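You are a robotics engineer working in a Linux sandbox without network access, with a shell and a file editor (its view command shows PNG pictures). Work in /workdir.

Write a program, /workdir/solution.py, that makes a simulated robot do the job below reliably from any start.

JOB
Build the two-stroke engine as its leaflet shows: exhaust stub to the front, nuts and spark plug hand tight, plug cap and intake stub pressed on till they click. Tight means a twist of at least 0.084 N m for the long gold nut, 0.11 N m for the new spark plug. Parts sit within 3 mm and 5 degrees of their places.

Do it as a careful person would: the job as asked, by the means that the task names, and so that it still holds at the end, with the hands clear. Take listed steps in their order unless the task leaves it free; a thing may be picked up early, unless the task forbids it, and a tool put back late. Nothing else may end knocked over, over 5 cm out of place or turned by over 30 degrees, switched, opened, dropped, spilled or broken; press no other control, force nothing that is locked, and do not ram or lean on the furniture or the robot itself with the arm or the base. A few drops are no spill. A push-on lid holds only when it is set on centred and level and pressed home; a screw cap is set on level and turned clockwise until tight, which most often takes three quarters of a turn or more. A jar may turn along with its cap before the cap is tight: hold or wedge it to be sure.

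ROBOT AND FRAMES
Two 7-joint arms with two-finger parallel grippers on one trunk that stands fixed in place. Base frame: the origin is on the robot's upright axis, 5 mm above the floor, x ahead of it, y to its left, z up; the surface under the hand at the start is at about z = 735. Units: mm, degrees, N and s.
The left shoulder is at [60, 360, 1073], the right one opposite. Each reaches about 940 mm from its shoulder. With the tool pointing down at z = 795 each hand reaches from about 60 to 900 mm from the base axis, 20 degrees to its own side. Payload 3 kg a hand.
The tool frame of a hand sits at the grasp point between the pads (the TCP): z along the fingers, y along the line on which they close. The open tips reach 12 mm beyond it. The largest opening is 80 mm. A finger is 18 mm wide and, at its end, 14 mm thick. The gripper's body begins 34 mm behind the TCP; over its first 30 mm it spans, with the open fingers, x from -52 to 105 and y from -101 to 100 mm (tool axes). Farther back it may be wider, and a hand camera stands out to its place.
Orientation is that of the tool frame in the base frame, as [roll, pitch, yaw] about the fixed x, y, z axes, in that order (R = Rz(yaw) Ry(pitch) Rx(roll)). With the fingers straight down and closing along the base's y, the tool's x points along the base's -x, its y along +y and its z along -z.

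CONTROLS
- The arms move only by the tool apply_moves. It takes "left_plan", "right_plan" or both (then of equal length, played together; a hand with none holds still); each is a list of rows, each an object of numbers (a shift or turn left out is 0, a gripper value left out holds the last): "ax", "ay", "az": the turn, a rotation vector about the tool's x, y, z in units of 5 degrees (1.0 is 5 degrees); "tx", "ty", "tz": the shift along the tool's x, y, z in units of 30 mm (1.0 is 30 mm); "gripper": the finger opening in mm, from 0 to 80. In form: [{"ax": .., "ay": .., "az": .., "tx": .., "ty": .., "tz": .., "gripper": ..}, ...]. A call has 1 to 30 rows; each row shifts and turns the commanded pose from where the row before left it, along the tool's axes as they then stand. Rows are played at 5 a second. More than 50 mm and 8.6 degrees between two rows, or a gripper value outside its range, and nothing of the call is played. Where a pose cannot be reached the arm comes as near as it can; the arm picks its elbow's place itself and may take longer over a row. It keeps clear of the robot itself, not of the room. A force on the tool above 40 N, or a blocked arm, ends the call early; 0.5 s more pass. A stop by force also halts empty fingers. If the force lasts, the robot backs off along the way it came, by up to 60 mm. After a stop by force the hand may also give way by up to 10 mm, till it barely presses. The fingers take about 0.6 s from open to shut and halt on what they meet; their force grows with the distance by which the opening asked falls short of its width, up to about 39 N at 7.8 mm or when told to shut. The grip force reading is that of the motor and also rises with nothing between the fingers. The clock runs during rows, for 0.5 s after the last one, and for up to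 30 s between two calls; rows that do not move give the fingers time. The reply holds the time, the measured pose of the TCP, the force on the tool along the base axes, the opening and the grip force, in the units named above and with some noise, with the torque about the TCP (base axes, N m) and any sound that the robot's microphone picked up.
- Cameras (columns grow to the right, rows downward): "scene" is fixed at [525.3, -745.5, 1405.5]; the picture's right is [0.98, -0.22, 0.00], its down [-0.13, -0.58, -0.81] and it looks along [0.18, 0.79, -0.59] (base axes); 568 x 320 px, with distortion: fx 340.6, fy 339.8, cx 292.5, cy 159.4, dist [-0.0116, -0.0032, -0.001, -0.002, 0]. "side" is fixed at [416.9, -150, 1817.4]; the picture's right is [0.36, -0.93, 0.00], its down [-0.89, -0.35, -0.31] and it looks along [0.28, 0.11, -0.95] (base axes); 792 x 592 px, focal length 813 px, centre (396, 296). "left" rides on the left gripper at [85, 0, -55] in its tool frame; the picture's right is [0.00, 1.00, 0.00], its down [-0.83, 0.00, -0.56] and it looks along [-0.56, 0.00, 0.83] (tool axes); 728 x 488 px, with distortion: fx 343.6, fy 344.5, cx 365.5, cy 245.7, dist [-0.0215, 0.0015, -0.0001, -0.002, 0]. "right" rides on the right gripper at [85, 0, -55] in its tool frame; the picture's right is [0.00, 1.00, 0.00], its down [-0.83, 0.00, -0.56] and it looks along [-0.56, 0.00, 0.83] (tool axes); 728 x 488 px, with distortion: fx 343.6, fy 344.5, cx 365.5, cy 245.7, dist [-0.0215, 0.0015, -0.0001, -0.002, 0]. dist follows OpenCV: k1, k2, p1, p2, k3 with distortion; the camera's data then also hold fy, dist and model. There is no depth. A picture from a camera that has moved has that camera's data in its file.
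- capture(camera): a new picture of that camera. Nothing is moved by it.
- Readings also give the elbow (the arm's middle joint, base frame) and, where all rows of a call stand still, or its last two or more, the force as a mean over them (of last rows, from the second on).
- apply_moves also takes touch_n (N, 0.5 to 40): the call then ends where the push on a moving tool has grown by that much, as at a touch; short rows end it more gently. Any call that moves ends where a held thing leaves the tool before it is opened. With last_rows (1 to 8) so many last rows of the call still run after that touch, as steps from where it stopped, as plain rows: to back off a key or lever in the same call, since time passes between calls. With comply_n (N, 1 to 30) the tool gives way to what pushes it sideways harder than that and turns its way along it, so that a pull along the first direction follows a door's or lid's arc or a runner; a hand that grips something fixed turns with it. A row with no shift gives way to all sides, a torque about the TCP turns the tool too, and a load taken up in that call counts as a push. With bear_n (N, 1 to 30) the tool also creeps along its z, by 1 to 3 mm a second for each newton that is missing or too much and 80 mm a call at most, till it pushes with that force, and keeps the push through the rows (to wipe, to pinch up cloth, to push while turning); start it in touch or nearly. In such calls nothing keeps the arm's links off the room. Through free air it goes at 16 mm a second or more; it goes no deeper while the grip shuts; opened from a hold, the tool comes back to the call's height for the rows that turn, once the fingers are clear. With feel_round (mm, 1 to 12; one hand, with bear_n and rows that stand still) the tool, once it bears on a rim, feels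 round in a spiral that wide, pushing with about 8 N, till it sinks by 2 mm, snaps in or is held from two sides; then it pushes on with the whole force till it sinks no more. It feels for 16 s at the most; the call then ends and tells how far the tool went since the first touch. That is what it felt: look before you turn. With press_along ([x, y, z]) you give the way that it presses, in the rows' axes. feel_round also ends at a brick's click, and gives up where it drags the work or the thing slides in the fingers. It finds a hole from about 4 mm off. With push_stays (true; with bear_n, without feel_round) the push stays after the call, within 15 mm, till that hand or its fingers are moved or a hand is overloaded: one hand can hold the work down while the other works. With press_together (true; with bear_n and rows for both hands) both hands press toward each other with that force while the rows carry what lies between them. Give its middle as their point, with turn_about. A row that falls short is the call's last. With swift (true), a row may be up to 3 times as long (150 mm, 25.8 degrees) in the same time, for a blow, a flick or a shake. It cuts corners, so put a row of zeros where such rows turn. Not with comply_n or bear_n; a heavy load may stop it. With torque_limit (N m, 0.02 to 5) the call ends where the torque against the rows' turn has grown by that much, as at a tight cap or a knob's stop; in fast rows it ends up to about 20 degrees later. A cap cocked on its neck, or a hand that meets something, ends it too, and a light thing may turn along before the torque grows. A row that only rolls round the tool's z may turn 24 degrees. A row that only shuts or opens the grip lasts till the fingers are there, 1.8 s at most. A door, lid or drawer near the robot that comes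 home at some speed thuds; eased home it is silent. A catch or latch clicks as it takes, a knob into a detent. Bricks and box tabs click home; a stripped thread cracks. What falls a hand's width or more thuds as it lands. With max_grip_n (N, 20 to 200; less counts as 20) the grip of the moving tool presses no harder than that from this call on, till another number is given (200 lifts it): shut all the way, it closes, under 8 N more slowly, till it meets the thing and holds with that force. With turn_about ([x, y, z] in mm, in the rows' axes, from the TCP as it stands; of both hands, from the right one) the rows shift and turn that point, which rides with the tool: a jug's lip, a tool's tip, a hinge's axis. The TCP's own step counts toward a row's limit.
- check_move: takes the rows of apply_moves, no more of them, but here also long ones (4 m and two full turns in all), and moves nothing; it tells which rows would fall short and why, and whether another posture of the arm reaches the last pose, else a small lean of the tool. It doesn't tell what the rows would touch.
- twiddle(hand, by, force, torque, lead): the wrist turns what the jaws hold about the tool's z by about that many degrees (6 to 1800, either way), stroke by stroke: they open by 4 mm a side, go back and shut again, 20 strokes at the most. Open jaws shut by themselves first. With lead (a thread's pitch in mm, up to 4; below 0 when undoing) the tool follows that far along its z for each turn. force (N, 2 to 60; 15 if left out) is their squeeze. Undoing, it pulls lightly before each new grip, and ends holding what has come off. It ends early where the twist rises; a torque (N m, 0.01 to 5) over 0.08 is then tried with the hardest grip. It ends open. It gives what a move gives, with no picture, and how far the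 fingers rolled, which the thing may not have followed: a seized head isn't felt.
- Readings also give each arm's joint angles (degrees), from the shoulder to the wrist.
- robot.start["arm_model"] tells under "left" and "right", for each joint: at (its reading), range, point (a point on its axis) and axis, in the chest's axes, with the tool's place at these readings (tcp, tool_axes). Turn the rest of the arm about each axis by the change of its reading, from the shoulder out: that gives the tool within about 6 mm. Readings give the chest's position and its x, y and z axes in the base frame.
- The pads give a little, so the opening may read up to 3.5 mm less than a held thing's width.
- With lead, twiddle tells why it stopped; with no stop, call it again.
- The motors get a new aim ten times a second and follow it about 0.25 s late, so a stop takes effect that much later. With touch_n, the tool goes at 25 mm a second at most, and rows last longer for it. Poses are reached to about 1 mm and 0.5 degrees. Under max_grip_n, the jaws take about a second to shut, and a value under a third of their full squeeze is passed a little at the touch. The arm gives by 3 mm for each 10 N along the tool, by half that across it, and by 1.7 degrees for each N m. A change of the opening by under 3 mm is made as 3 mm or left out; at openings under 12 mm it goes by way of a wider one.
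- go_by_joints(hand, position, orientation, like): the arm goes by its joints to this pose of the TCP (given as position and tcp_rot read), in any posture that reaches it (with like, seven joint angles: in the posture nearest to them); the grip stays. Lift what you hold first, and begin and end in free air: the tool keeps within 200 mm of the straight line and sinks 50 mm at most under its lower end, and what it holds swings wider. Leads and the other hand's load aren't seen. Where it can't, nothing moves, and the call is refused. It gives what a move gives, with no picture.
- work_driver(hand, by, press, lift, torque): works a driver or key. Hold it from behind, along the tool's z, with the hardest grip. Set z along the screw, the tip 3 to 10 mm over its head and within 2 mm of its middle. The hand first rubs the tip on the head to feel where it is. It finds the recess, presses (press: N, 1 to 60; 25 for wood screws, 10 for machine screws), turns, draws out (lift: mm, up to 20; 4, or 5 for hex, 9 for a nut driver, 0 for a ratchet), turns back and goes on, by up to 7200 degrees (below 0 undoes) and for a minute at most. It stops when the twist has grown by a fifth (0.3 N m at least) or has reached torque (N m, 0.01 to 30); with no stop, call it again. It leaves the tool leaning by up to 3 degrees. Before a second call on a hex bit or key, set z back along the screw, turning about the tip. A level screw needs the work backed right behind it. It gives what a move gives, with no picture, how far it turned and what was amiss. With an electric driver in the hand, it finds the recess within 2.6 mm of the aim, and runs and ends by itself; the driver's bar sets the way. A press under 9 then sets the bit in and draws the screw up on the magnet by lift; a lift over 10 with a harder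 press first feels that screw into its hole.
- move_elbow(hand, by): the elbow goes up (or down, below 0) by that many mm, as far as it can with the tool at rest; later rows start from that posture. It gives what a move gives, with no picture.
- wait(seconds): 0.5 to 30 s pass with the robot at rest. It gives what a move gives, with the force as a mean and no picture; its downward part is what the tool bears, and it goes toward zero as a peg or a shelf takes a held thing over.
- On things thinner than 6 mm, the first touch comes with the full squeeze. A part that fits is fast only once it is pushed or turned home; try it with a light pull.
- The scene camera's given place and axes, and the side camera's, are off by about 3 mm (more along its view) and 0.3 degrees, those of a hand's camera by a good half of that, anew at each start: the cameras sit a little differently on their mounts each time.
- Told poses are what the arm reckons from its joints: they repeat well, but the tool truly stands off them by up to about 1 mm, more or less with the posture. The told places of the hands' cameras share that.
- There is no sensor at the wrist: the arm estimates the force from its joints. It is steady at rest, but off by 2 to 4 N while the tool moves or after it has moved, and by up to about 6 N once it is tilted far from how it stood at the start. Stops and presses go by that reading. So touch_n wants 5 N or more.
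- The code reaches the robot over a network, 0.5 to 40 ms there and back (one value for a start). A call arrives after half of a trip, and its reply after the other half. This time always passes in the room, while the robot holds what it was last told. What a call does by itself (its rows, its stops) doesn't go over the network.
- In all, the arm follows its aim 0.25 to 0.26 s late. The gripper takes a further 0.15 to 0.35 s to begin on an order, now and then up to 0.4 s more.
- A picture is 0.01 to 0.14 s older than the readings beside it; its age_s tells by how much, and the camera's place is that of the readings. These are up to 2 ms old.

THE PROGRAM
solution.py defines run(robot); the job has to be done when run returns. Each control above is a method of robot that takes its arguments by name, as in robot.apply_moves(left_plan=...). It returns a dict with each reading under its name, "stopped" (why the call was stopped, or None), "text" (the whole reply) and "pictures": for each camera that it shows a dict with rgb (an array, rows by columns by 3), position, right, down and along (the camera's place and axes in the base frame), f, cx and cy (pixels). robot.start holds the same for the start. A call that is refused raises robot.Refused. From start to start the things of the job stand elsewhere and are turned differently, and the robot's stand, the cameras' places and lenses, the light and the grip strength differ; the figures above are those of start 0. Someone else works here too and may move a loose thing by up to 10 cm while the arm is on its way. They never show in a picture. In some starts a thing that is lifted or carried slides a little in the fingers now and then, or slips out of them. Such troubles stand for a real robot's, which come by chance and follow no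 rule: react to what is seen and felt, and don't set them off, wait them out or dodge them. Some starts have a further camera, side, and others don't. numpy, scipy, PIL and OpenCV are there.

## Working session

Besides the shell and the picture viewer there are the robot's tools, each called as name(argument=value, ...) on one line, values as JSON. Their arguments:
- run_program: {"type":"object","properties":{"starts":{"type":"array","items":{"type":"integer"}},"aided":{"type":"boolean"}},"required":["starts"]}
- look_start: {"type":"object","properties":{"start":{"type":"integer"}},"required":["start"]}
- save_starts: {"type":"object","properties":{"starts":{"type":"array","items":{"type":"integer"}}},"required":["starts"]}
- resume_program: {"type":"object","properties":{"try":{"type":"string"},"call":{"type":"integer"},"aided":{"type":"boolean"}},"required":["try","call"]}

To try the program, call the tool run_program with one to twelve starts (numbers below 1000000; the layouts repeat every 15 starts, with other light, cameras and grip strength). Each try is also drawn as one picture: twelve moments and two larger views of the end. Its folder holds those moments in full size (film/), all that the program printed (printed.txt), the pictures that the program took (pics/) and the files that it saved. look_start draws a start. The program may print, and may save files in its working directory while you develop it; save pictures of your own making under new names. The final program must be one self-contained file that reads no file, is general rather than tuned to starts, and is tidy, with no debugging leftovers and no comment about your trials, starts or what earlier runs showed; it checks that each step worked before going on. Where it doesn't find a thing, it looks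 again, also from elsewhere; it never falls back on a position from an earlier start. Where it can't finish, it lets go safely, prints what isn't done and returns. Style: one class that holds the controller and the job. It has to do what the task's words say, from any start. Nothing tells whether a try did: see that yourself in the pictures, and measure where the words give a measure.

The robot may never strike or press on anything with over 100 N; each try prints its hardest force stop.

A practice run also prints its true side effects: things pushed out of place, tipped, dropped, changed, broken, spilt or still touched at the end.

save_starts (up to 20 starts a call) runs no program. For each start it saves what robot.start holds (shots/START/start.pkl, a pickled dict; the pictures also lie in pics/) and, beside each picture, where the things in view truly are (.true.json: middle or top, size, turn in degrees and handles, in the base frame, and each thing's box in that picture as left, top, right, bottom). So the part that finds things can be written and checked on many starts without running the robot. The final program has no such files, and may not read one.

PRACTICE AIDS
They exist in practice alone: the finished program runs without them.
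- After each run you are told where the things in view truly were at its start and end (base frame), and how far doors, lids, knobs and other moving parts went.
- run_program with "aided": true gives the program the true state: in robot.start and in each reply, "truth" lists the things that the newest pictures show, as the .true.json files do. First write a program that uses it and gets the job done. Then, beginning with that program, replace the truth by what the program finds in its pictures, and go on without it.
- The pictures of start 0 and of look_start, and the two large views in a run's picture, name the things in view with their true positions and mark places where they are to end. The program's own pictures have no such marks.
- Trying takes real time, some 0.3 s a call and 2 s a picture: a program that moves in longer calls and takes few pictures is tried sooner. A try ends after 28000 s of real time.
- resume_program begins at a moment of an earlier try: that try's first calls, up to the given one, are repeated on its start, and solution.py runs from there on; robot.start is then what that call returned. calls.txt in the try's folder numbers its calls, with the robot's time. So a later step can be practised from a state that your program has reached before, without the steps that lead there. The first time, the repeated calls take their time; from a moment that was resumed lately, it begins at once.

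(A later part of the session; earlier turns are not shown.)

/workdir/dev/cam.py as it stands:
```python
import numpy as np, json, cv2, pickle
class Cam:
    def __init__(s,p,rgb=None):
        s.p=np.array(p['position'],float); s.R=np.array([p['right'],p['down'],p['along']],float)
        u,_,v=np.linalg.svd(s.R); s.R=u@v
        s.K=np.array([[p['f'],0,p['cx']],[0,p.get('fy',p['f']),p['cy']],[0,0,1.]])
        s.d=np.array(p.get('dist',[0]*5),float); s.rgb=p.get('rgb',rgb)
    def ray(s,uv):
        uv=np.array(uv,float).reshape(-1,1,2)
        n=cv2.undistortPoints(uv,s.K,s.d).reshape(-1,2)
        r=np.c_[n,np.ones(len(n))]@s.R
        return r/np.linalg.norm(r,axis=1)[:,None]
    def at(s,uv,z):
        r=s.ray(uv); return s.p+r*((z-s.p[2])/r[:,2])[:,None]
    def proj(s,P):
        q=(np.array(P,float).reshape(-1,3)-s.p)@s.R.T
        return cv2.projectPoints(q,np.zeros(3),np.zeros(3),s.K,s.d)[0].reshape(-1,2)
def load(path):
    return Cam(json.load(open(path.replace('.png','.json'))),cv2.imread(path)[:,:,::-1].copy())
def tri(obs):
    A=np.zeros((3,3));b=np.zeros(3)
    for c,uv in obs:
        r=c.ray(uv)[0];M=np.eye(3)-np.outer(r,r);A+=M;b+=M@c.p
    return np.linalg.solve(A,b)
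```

View /workdir/view/a.png

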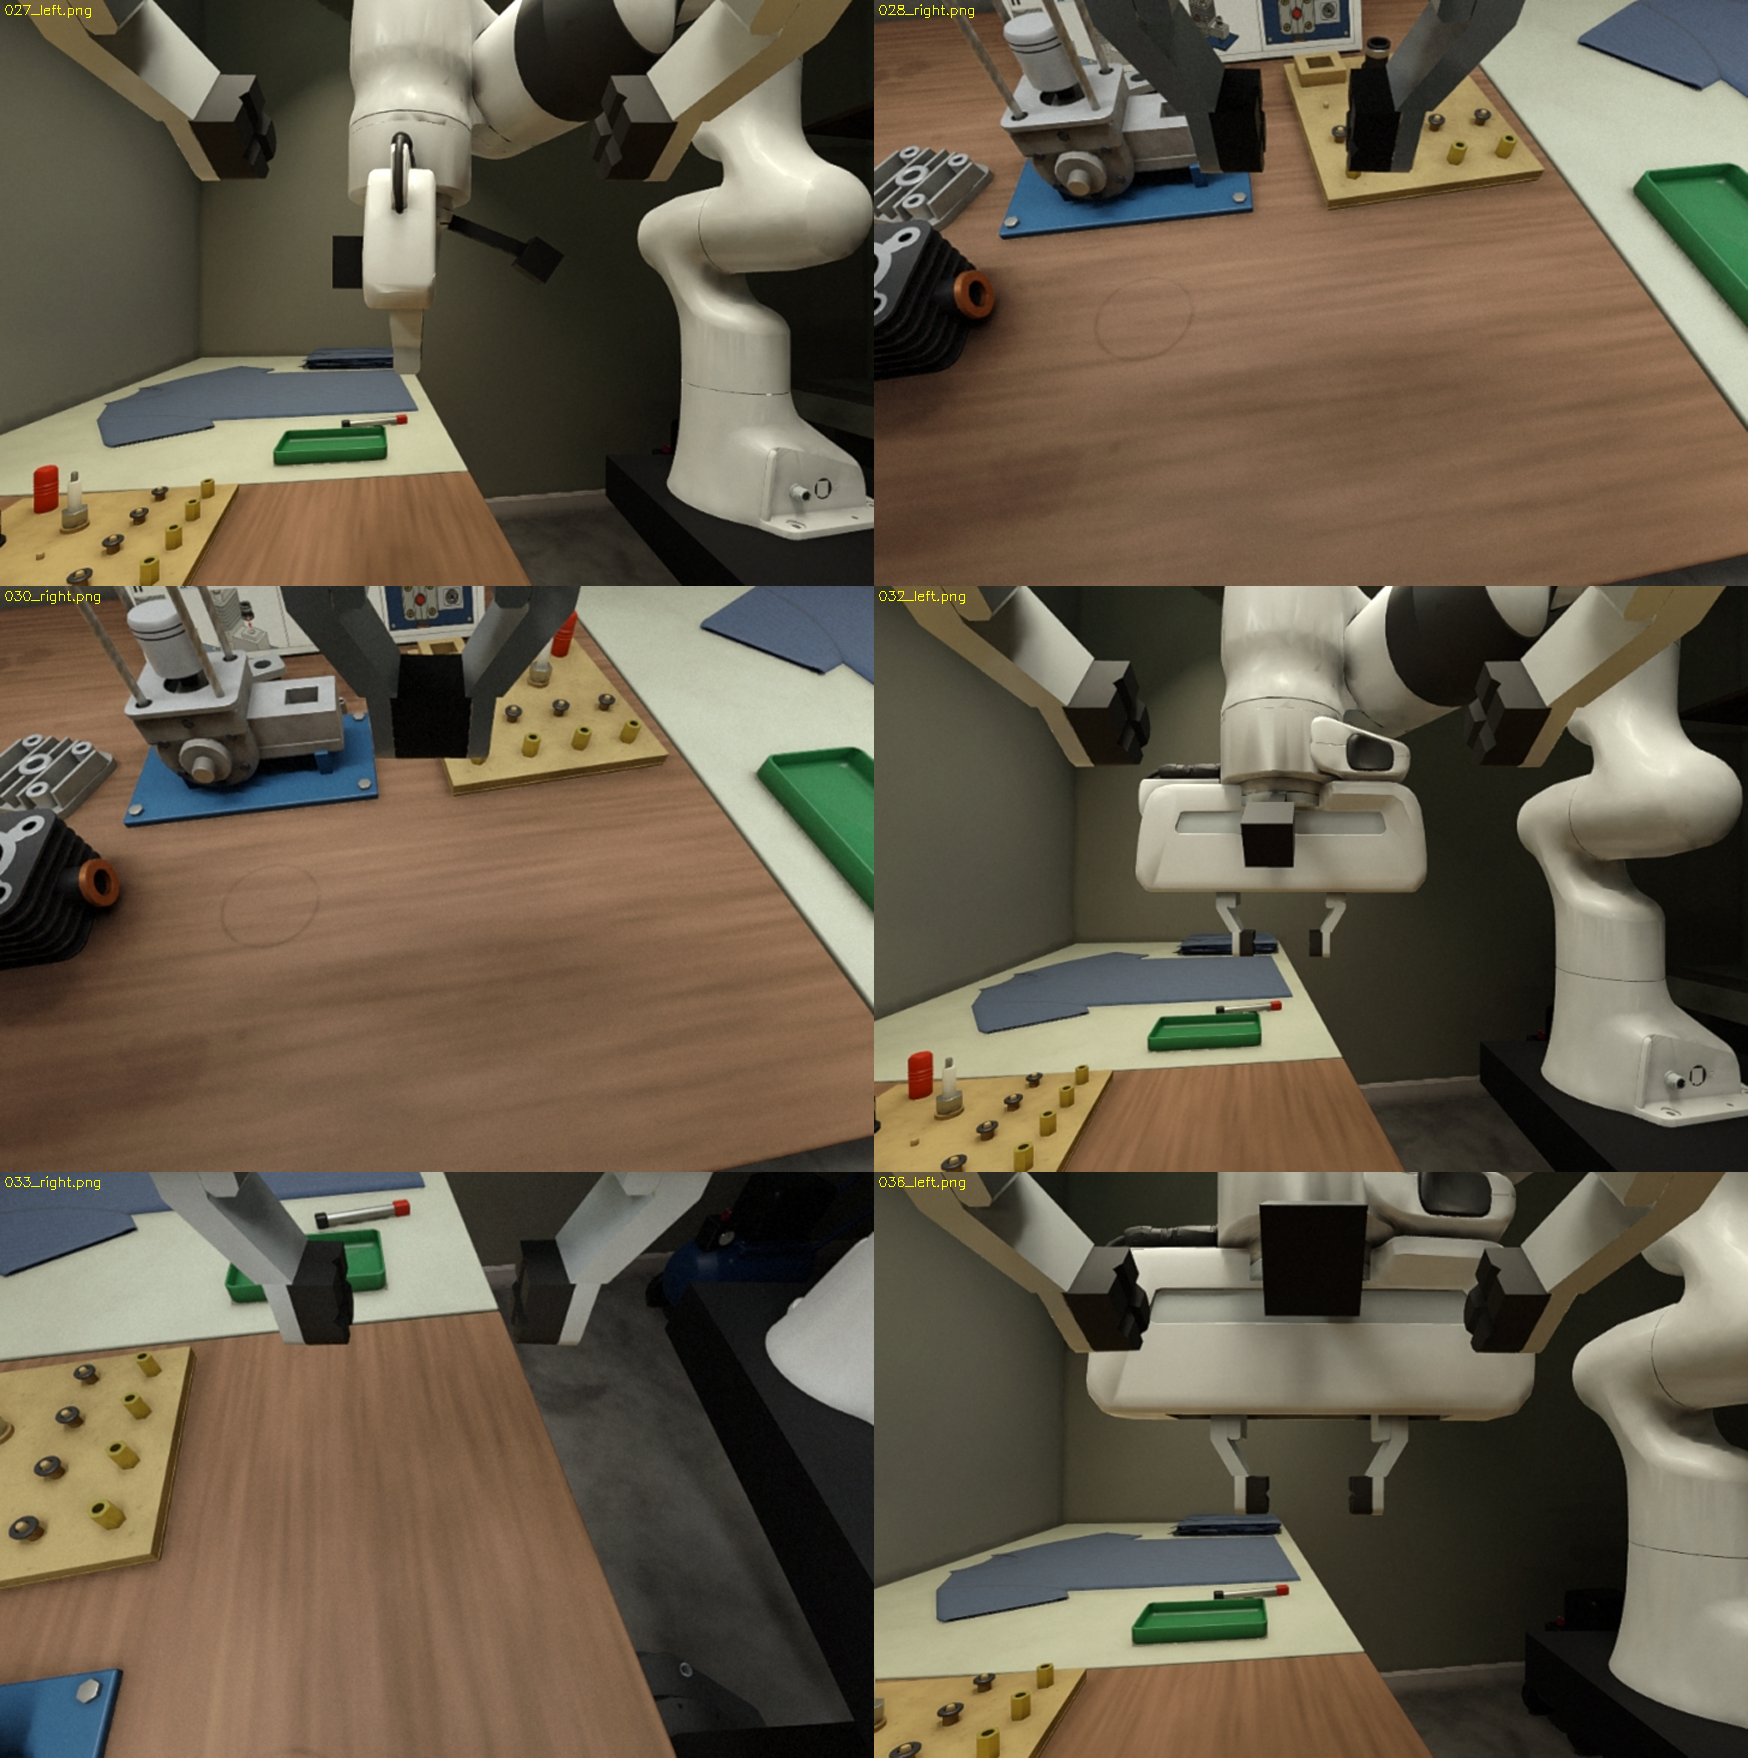

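View /workdir/view/b.png

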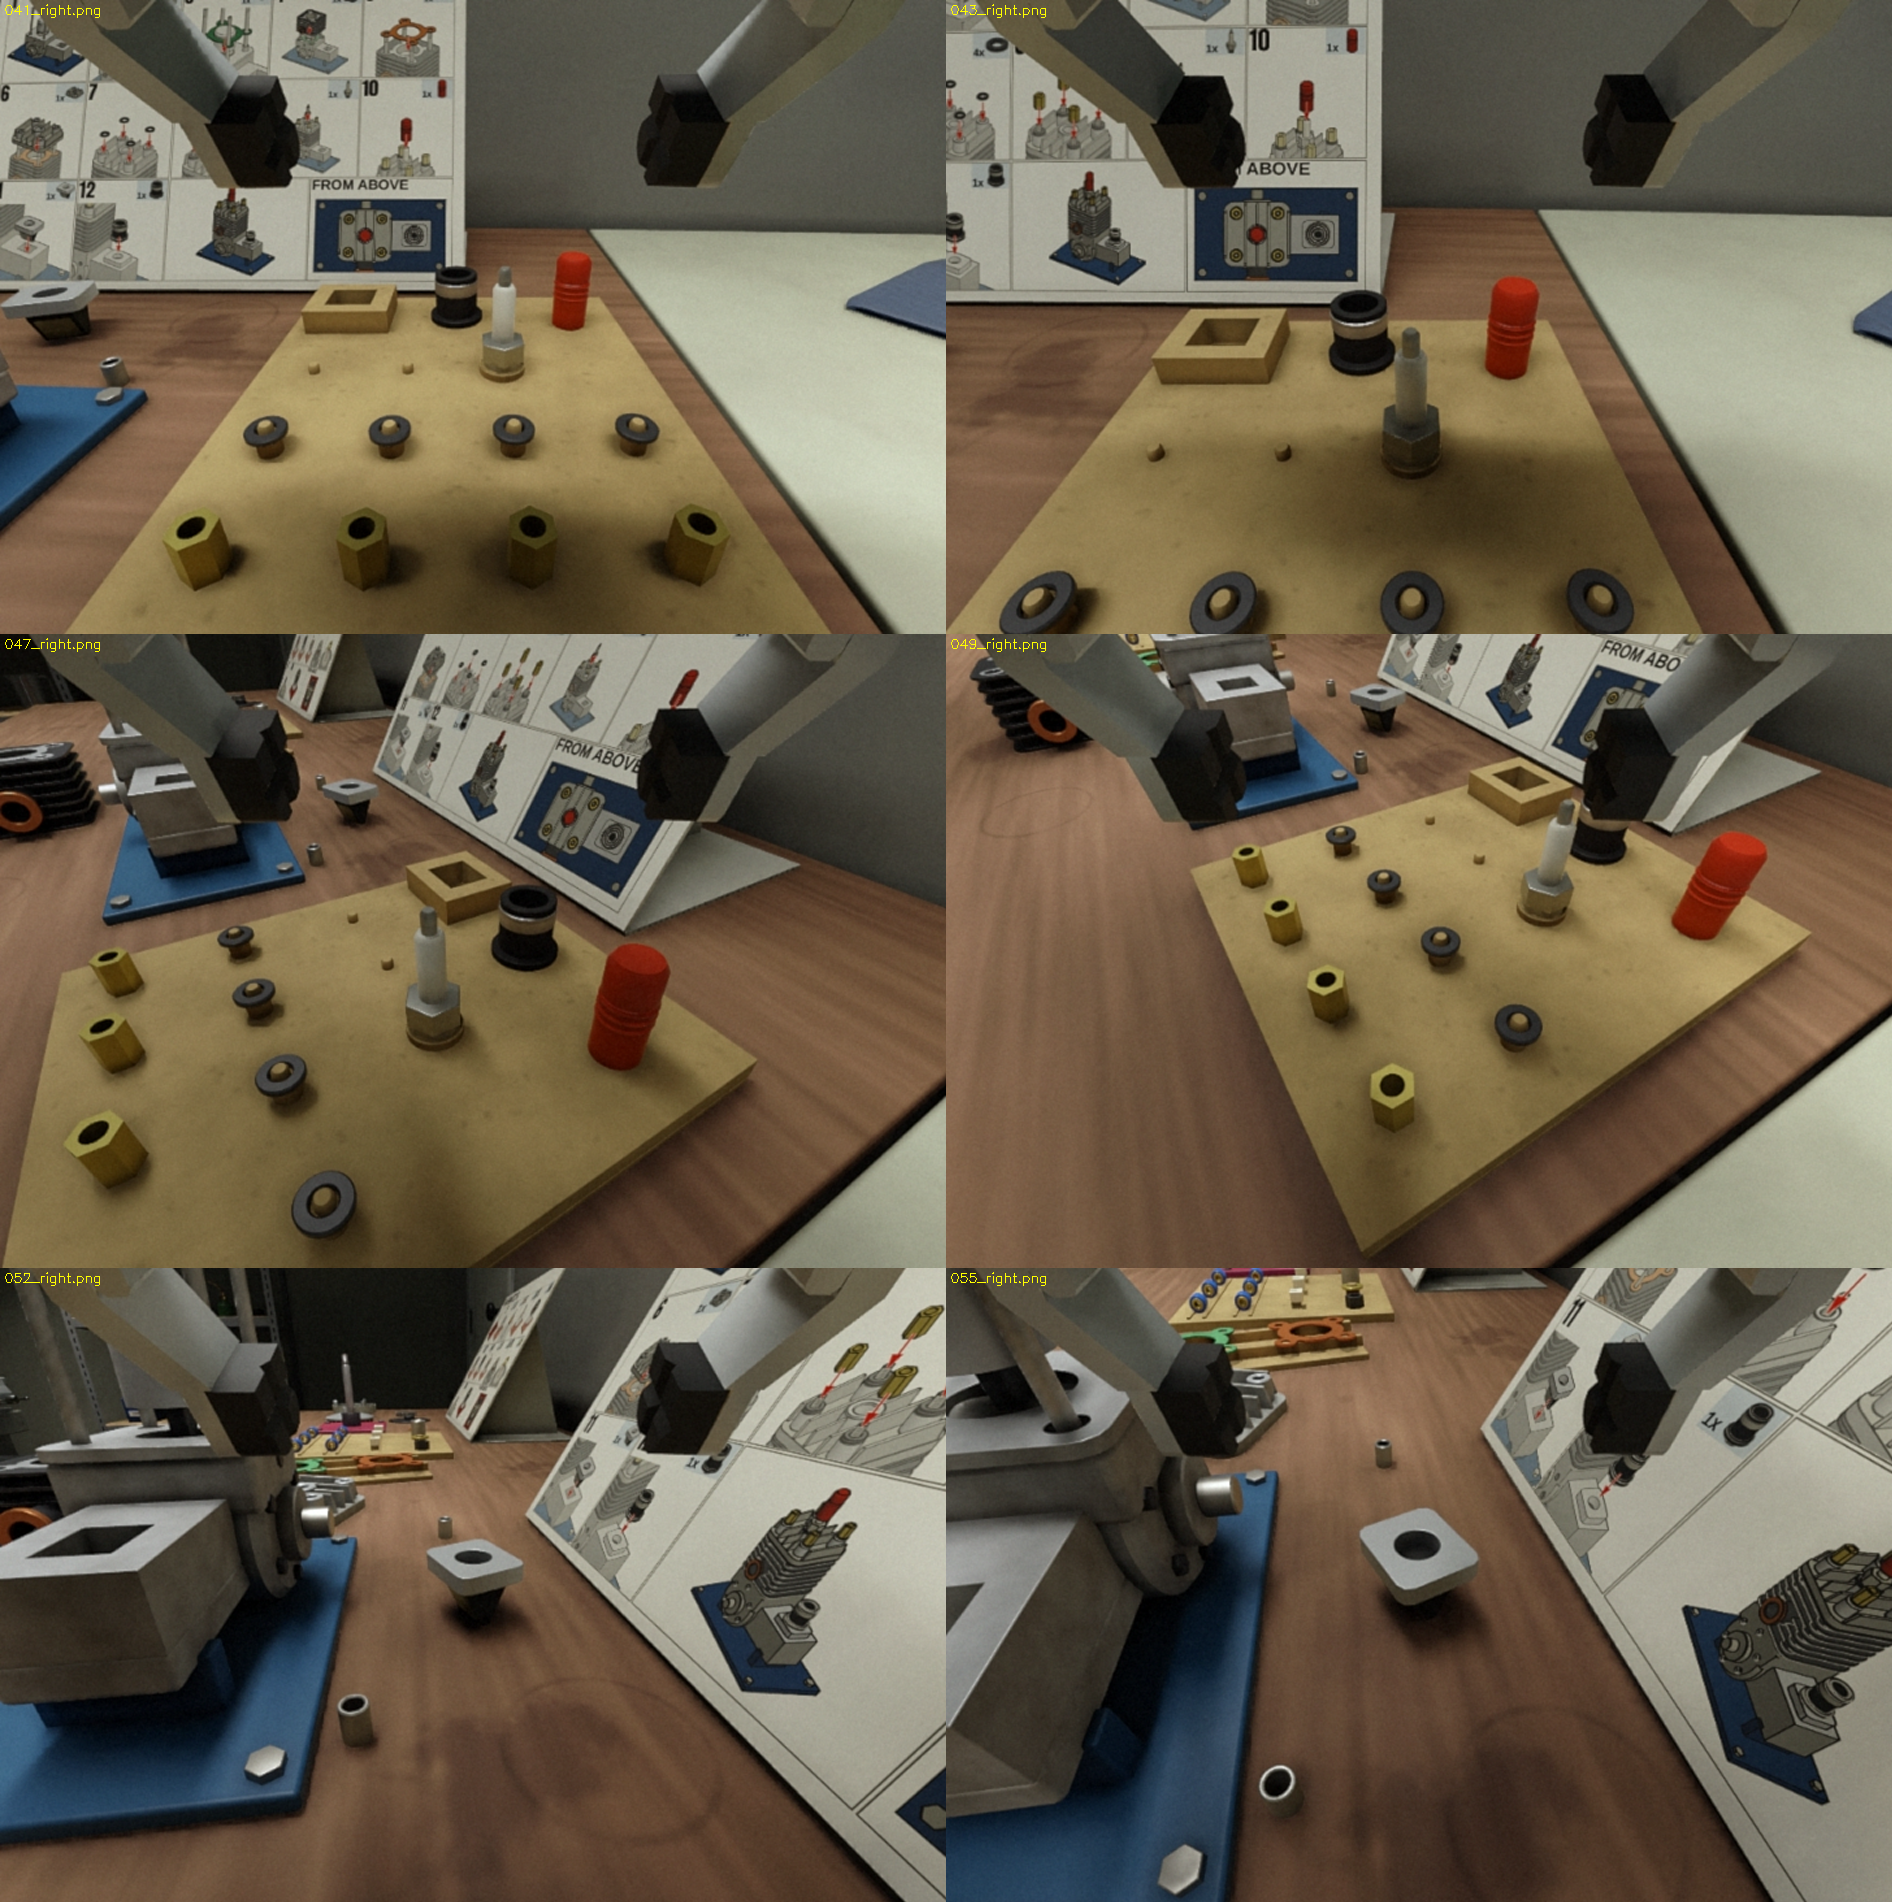

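View /workdir/view/c.png

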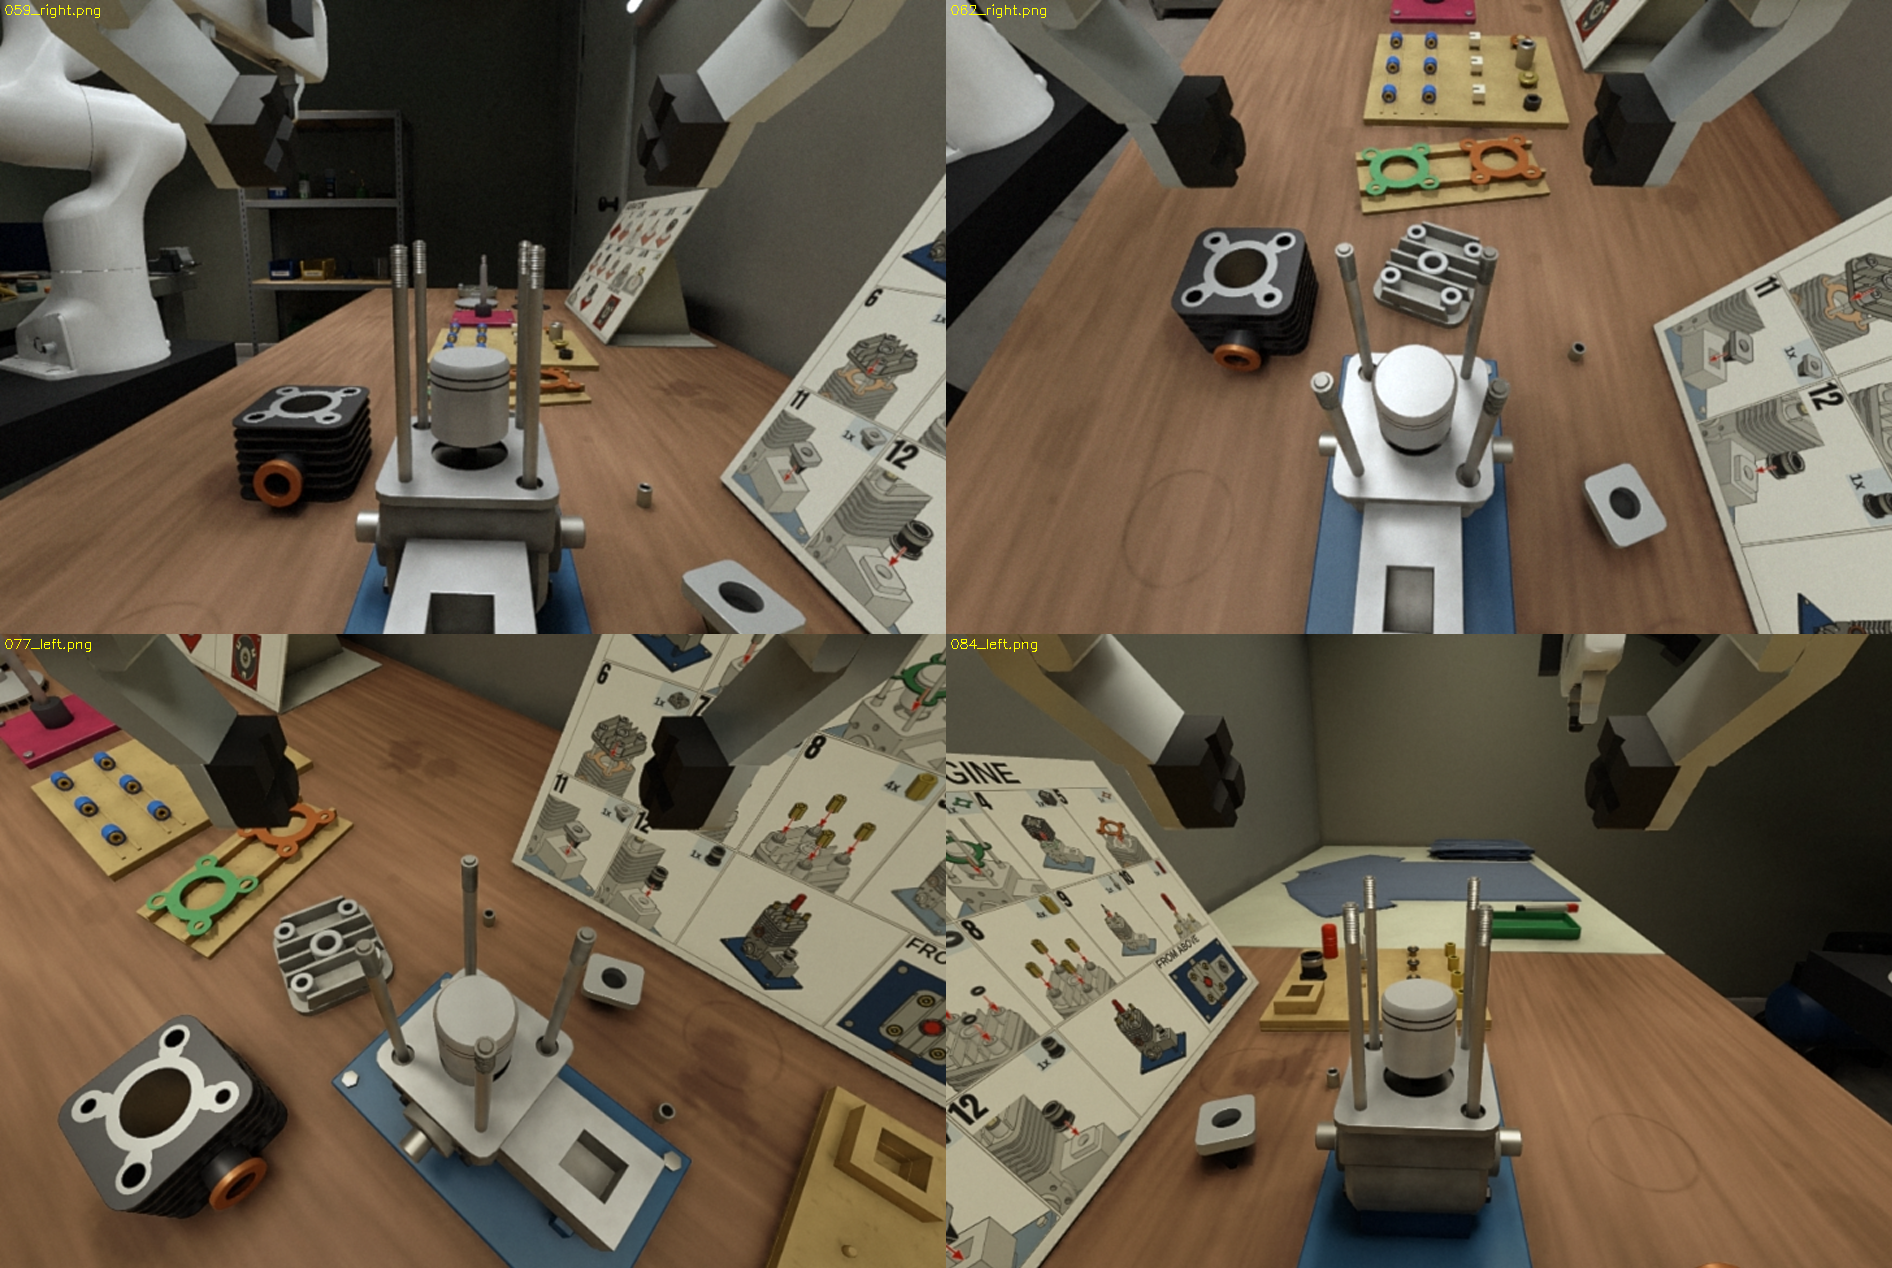

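```bash
cd /workdir; python3 -c "
import sys;sys.path.insert(0,'dev')
from cam import *
np.set_printoptions(precision=1,suppress=True)
def L(r,n,ox,oy,s):
    c=load(f'runs/00{r}_start0/pics/{n}.png')
    return lambda x,y:(c,(727-((x-ox+.5)/s-.5),487-((y-oy+.5)/s-.5)))
a=L(2,'042_left',983,0,1.35);b=L(2,'045_left',0,659,1.35);c=L(2,'047_left',983,659,1.35)
P={}
P['FL']=tri([a(1466,361),b(416,901),c(1393,749)]);P['FR']=tri([a(1597,364),b(596,905),c(1576,749)])
P['BL']=tri([a(1467,233),b(434,794),c(1419,752)]);P['BR']=tri([a(1595,235),b(583,797),c(1553,755)])
o=sum(P.values())/4; ex=(P['FR']+P['BR']-P['FL']-P['BL']);ex[2]=0;ex/=np.linalg.norm(ex);R=np.array([ex,[-ex[1],ex[0],0],[0,0,1]]);o[2]=735
print(o,np.degrees(np.arctan2(ex[1],ex[0])))
P['piston']=tri([a(1518,312),b(504,947),c(1482,905)])
P['boltFL']=tri([a(1410,390),b(375,1141),c(1308,1220)]);P['boltFR']=tri([a(1651,392),b(701,1154),c(1764,1238)]);P['boltBL']=tri([a(1413,267),b(400,999),c(1364,1078)])
P['plFL']=tri([a(1399,402),b(359,1159),c(1278,1248)]);P['plFR']=tri([a(1662,404),b(717,1173),c(1797,1269)]);P['plBL']=tri([a(1401,255),b(390,992)])
P['boxFR']=tri([a(1663,361),b(704,1076),c(1738,1090)]);P['boxBR']=tri([a(1661,289),b(686,995),c(1693,1028)])
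P['pkFL']=tri([a(1604,340),b(624,1050),c(1632,1069)]);P['pkBR']=tri([a(1642,308),b(667,1015),c(1672,1041)])
P['cbFL']=tri([b(442,1052),c(1409,1041)])
for k,v in P.items(): print(k,R@(v-o))
a=L(2,'028_right',0,0,1.35);b=L(2,'030_right',983,0,1.35);c=L(2,'032_right',0,659,1.35);d=L(3,'047_right',0,634,1.3);e=L(3,'043_right',946,0,1.3);f=L(3,'049_right',946,634,1.3)
Q={}
Q['n0']=tri([a(370,511),b(1235,336),d(109,957)]);Q['n3']=tri([a(646,482),b(1714,331),d(93,1132)])
Q['w0']=tri([a(370,413),b(1279,235),d(235,937)]);Q['w3']=tri([a(627,388),b(1664,232),d(281,1075)])
Q['plugtop']=tri([b(1537,32),c(541,1040),d(427,911),e(1411,332)])
Q['instop']=tri([b(1533,57),d(429,935),e(1411,358)])
Q['hextop']=tri([b(1526,126),c(531,1091),d(433,991),e(1411,419)])
Q['captop']=tri([c(651,926),d(638,958),e(1516,285)])
Q['stubtop']=tri([c(463,929),d(528,898),e(1358,303),b(1470,30)])
Q['bFL']=tri([a(327,564),b(1141,443),f(1191,872)]);Q['bFR']=tri([a(694,524),b(1808,435)]);Q['bBR']=tri([a(626,157),d(756,1060),f(1811,933)])
Q['nestFL']=tri([c(239,996),e(1152,360),b(1287,84)]);Q['nestBR']=tri([c(375,916),e(1289,310),b(1395,43)])
Q['peg0']=tri([c(267,1106),e(1154,448),d(352,915)])
for k,v in Q.items(): print(k,v,R@(v-o))
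"
```

```text
[670.3  42.5 735. ] -81.33163443547741
FL [-27.9 -28.  195.6]
FR [ 28.1 -28.3 195.9]
BL [-28.2  28.  195.6]
BR [ 28.   28.3 194.9]
piston [  0.1  -0.3 139.1]
boltFL [-74.5 -52.3  11.3]
boltFR [123.6 -51.6  10.8]
boltBL [-74.6  50.1  11.2]
plFL [-84.1 -62.6   6.5]
plFR [133.9 -61.5   5.6]
plBL [-85.7  61.7   3.3]
boxFR [109.3 -26.3  68.9]
boxBR [109.7  24.9  68.4]
pkFL [ 68.6 -12.2  68. ]
pkBR [95.2 10.9 68.8]
cbFL [-28.5 -28.4  90.2]
n0 [ 669.8 -191.5  769.9] [231.3 -35.9  34.9]
n3 [ 699.  -323.5  792.4] [366.2 -26.8  57.4]
w0 [ 720.1 -180.9  762.4] [228.4  15.6  27.4]
w3 [ 743.  -315.7  786.3] [365.1  17.9  51.3]
plugtop [ 799.6 -266.7  809.1] [325.2  81.2  74.1]
instop [ 799.5 -266.8  799.4] [325.3  81.1  64.4]
hextop [ 799.3 -266.3  771.2] [324.7  81.   36.2]
captop [ 861.5 -300.9  797.9] [368.4 137.2  62.9]
stubtop [ 857.5 -229.1  783. ] [296.7 144.1  48. ]
bFL [ 636.5 -167.9  750. ] [203.  -65.2  15. ]
bFR [ 679.8 -371.6  752.3] [410.8 -53.1  17.3]
bBR [ 913.4 -323.2  750.6] [398.2 185.1  15.6]
nestFL [ 817.9 -142.   766.2] [204.7 118.   31.2]
nestBR [ 872.4 -183.2  765.2] [253.6 165.8  30.2]
peg0 [ 779.4 -169.   756.2] [225.6  75.9  21.2]
```

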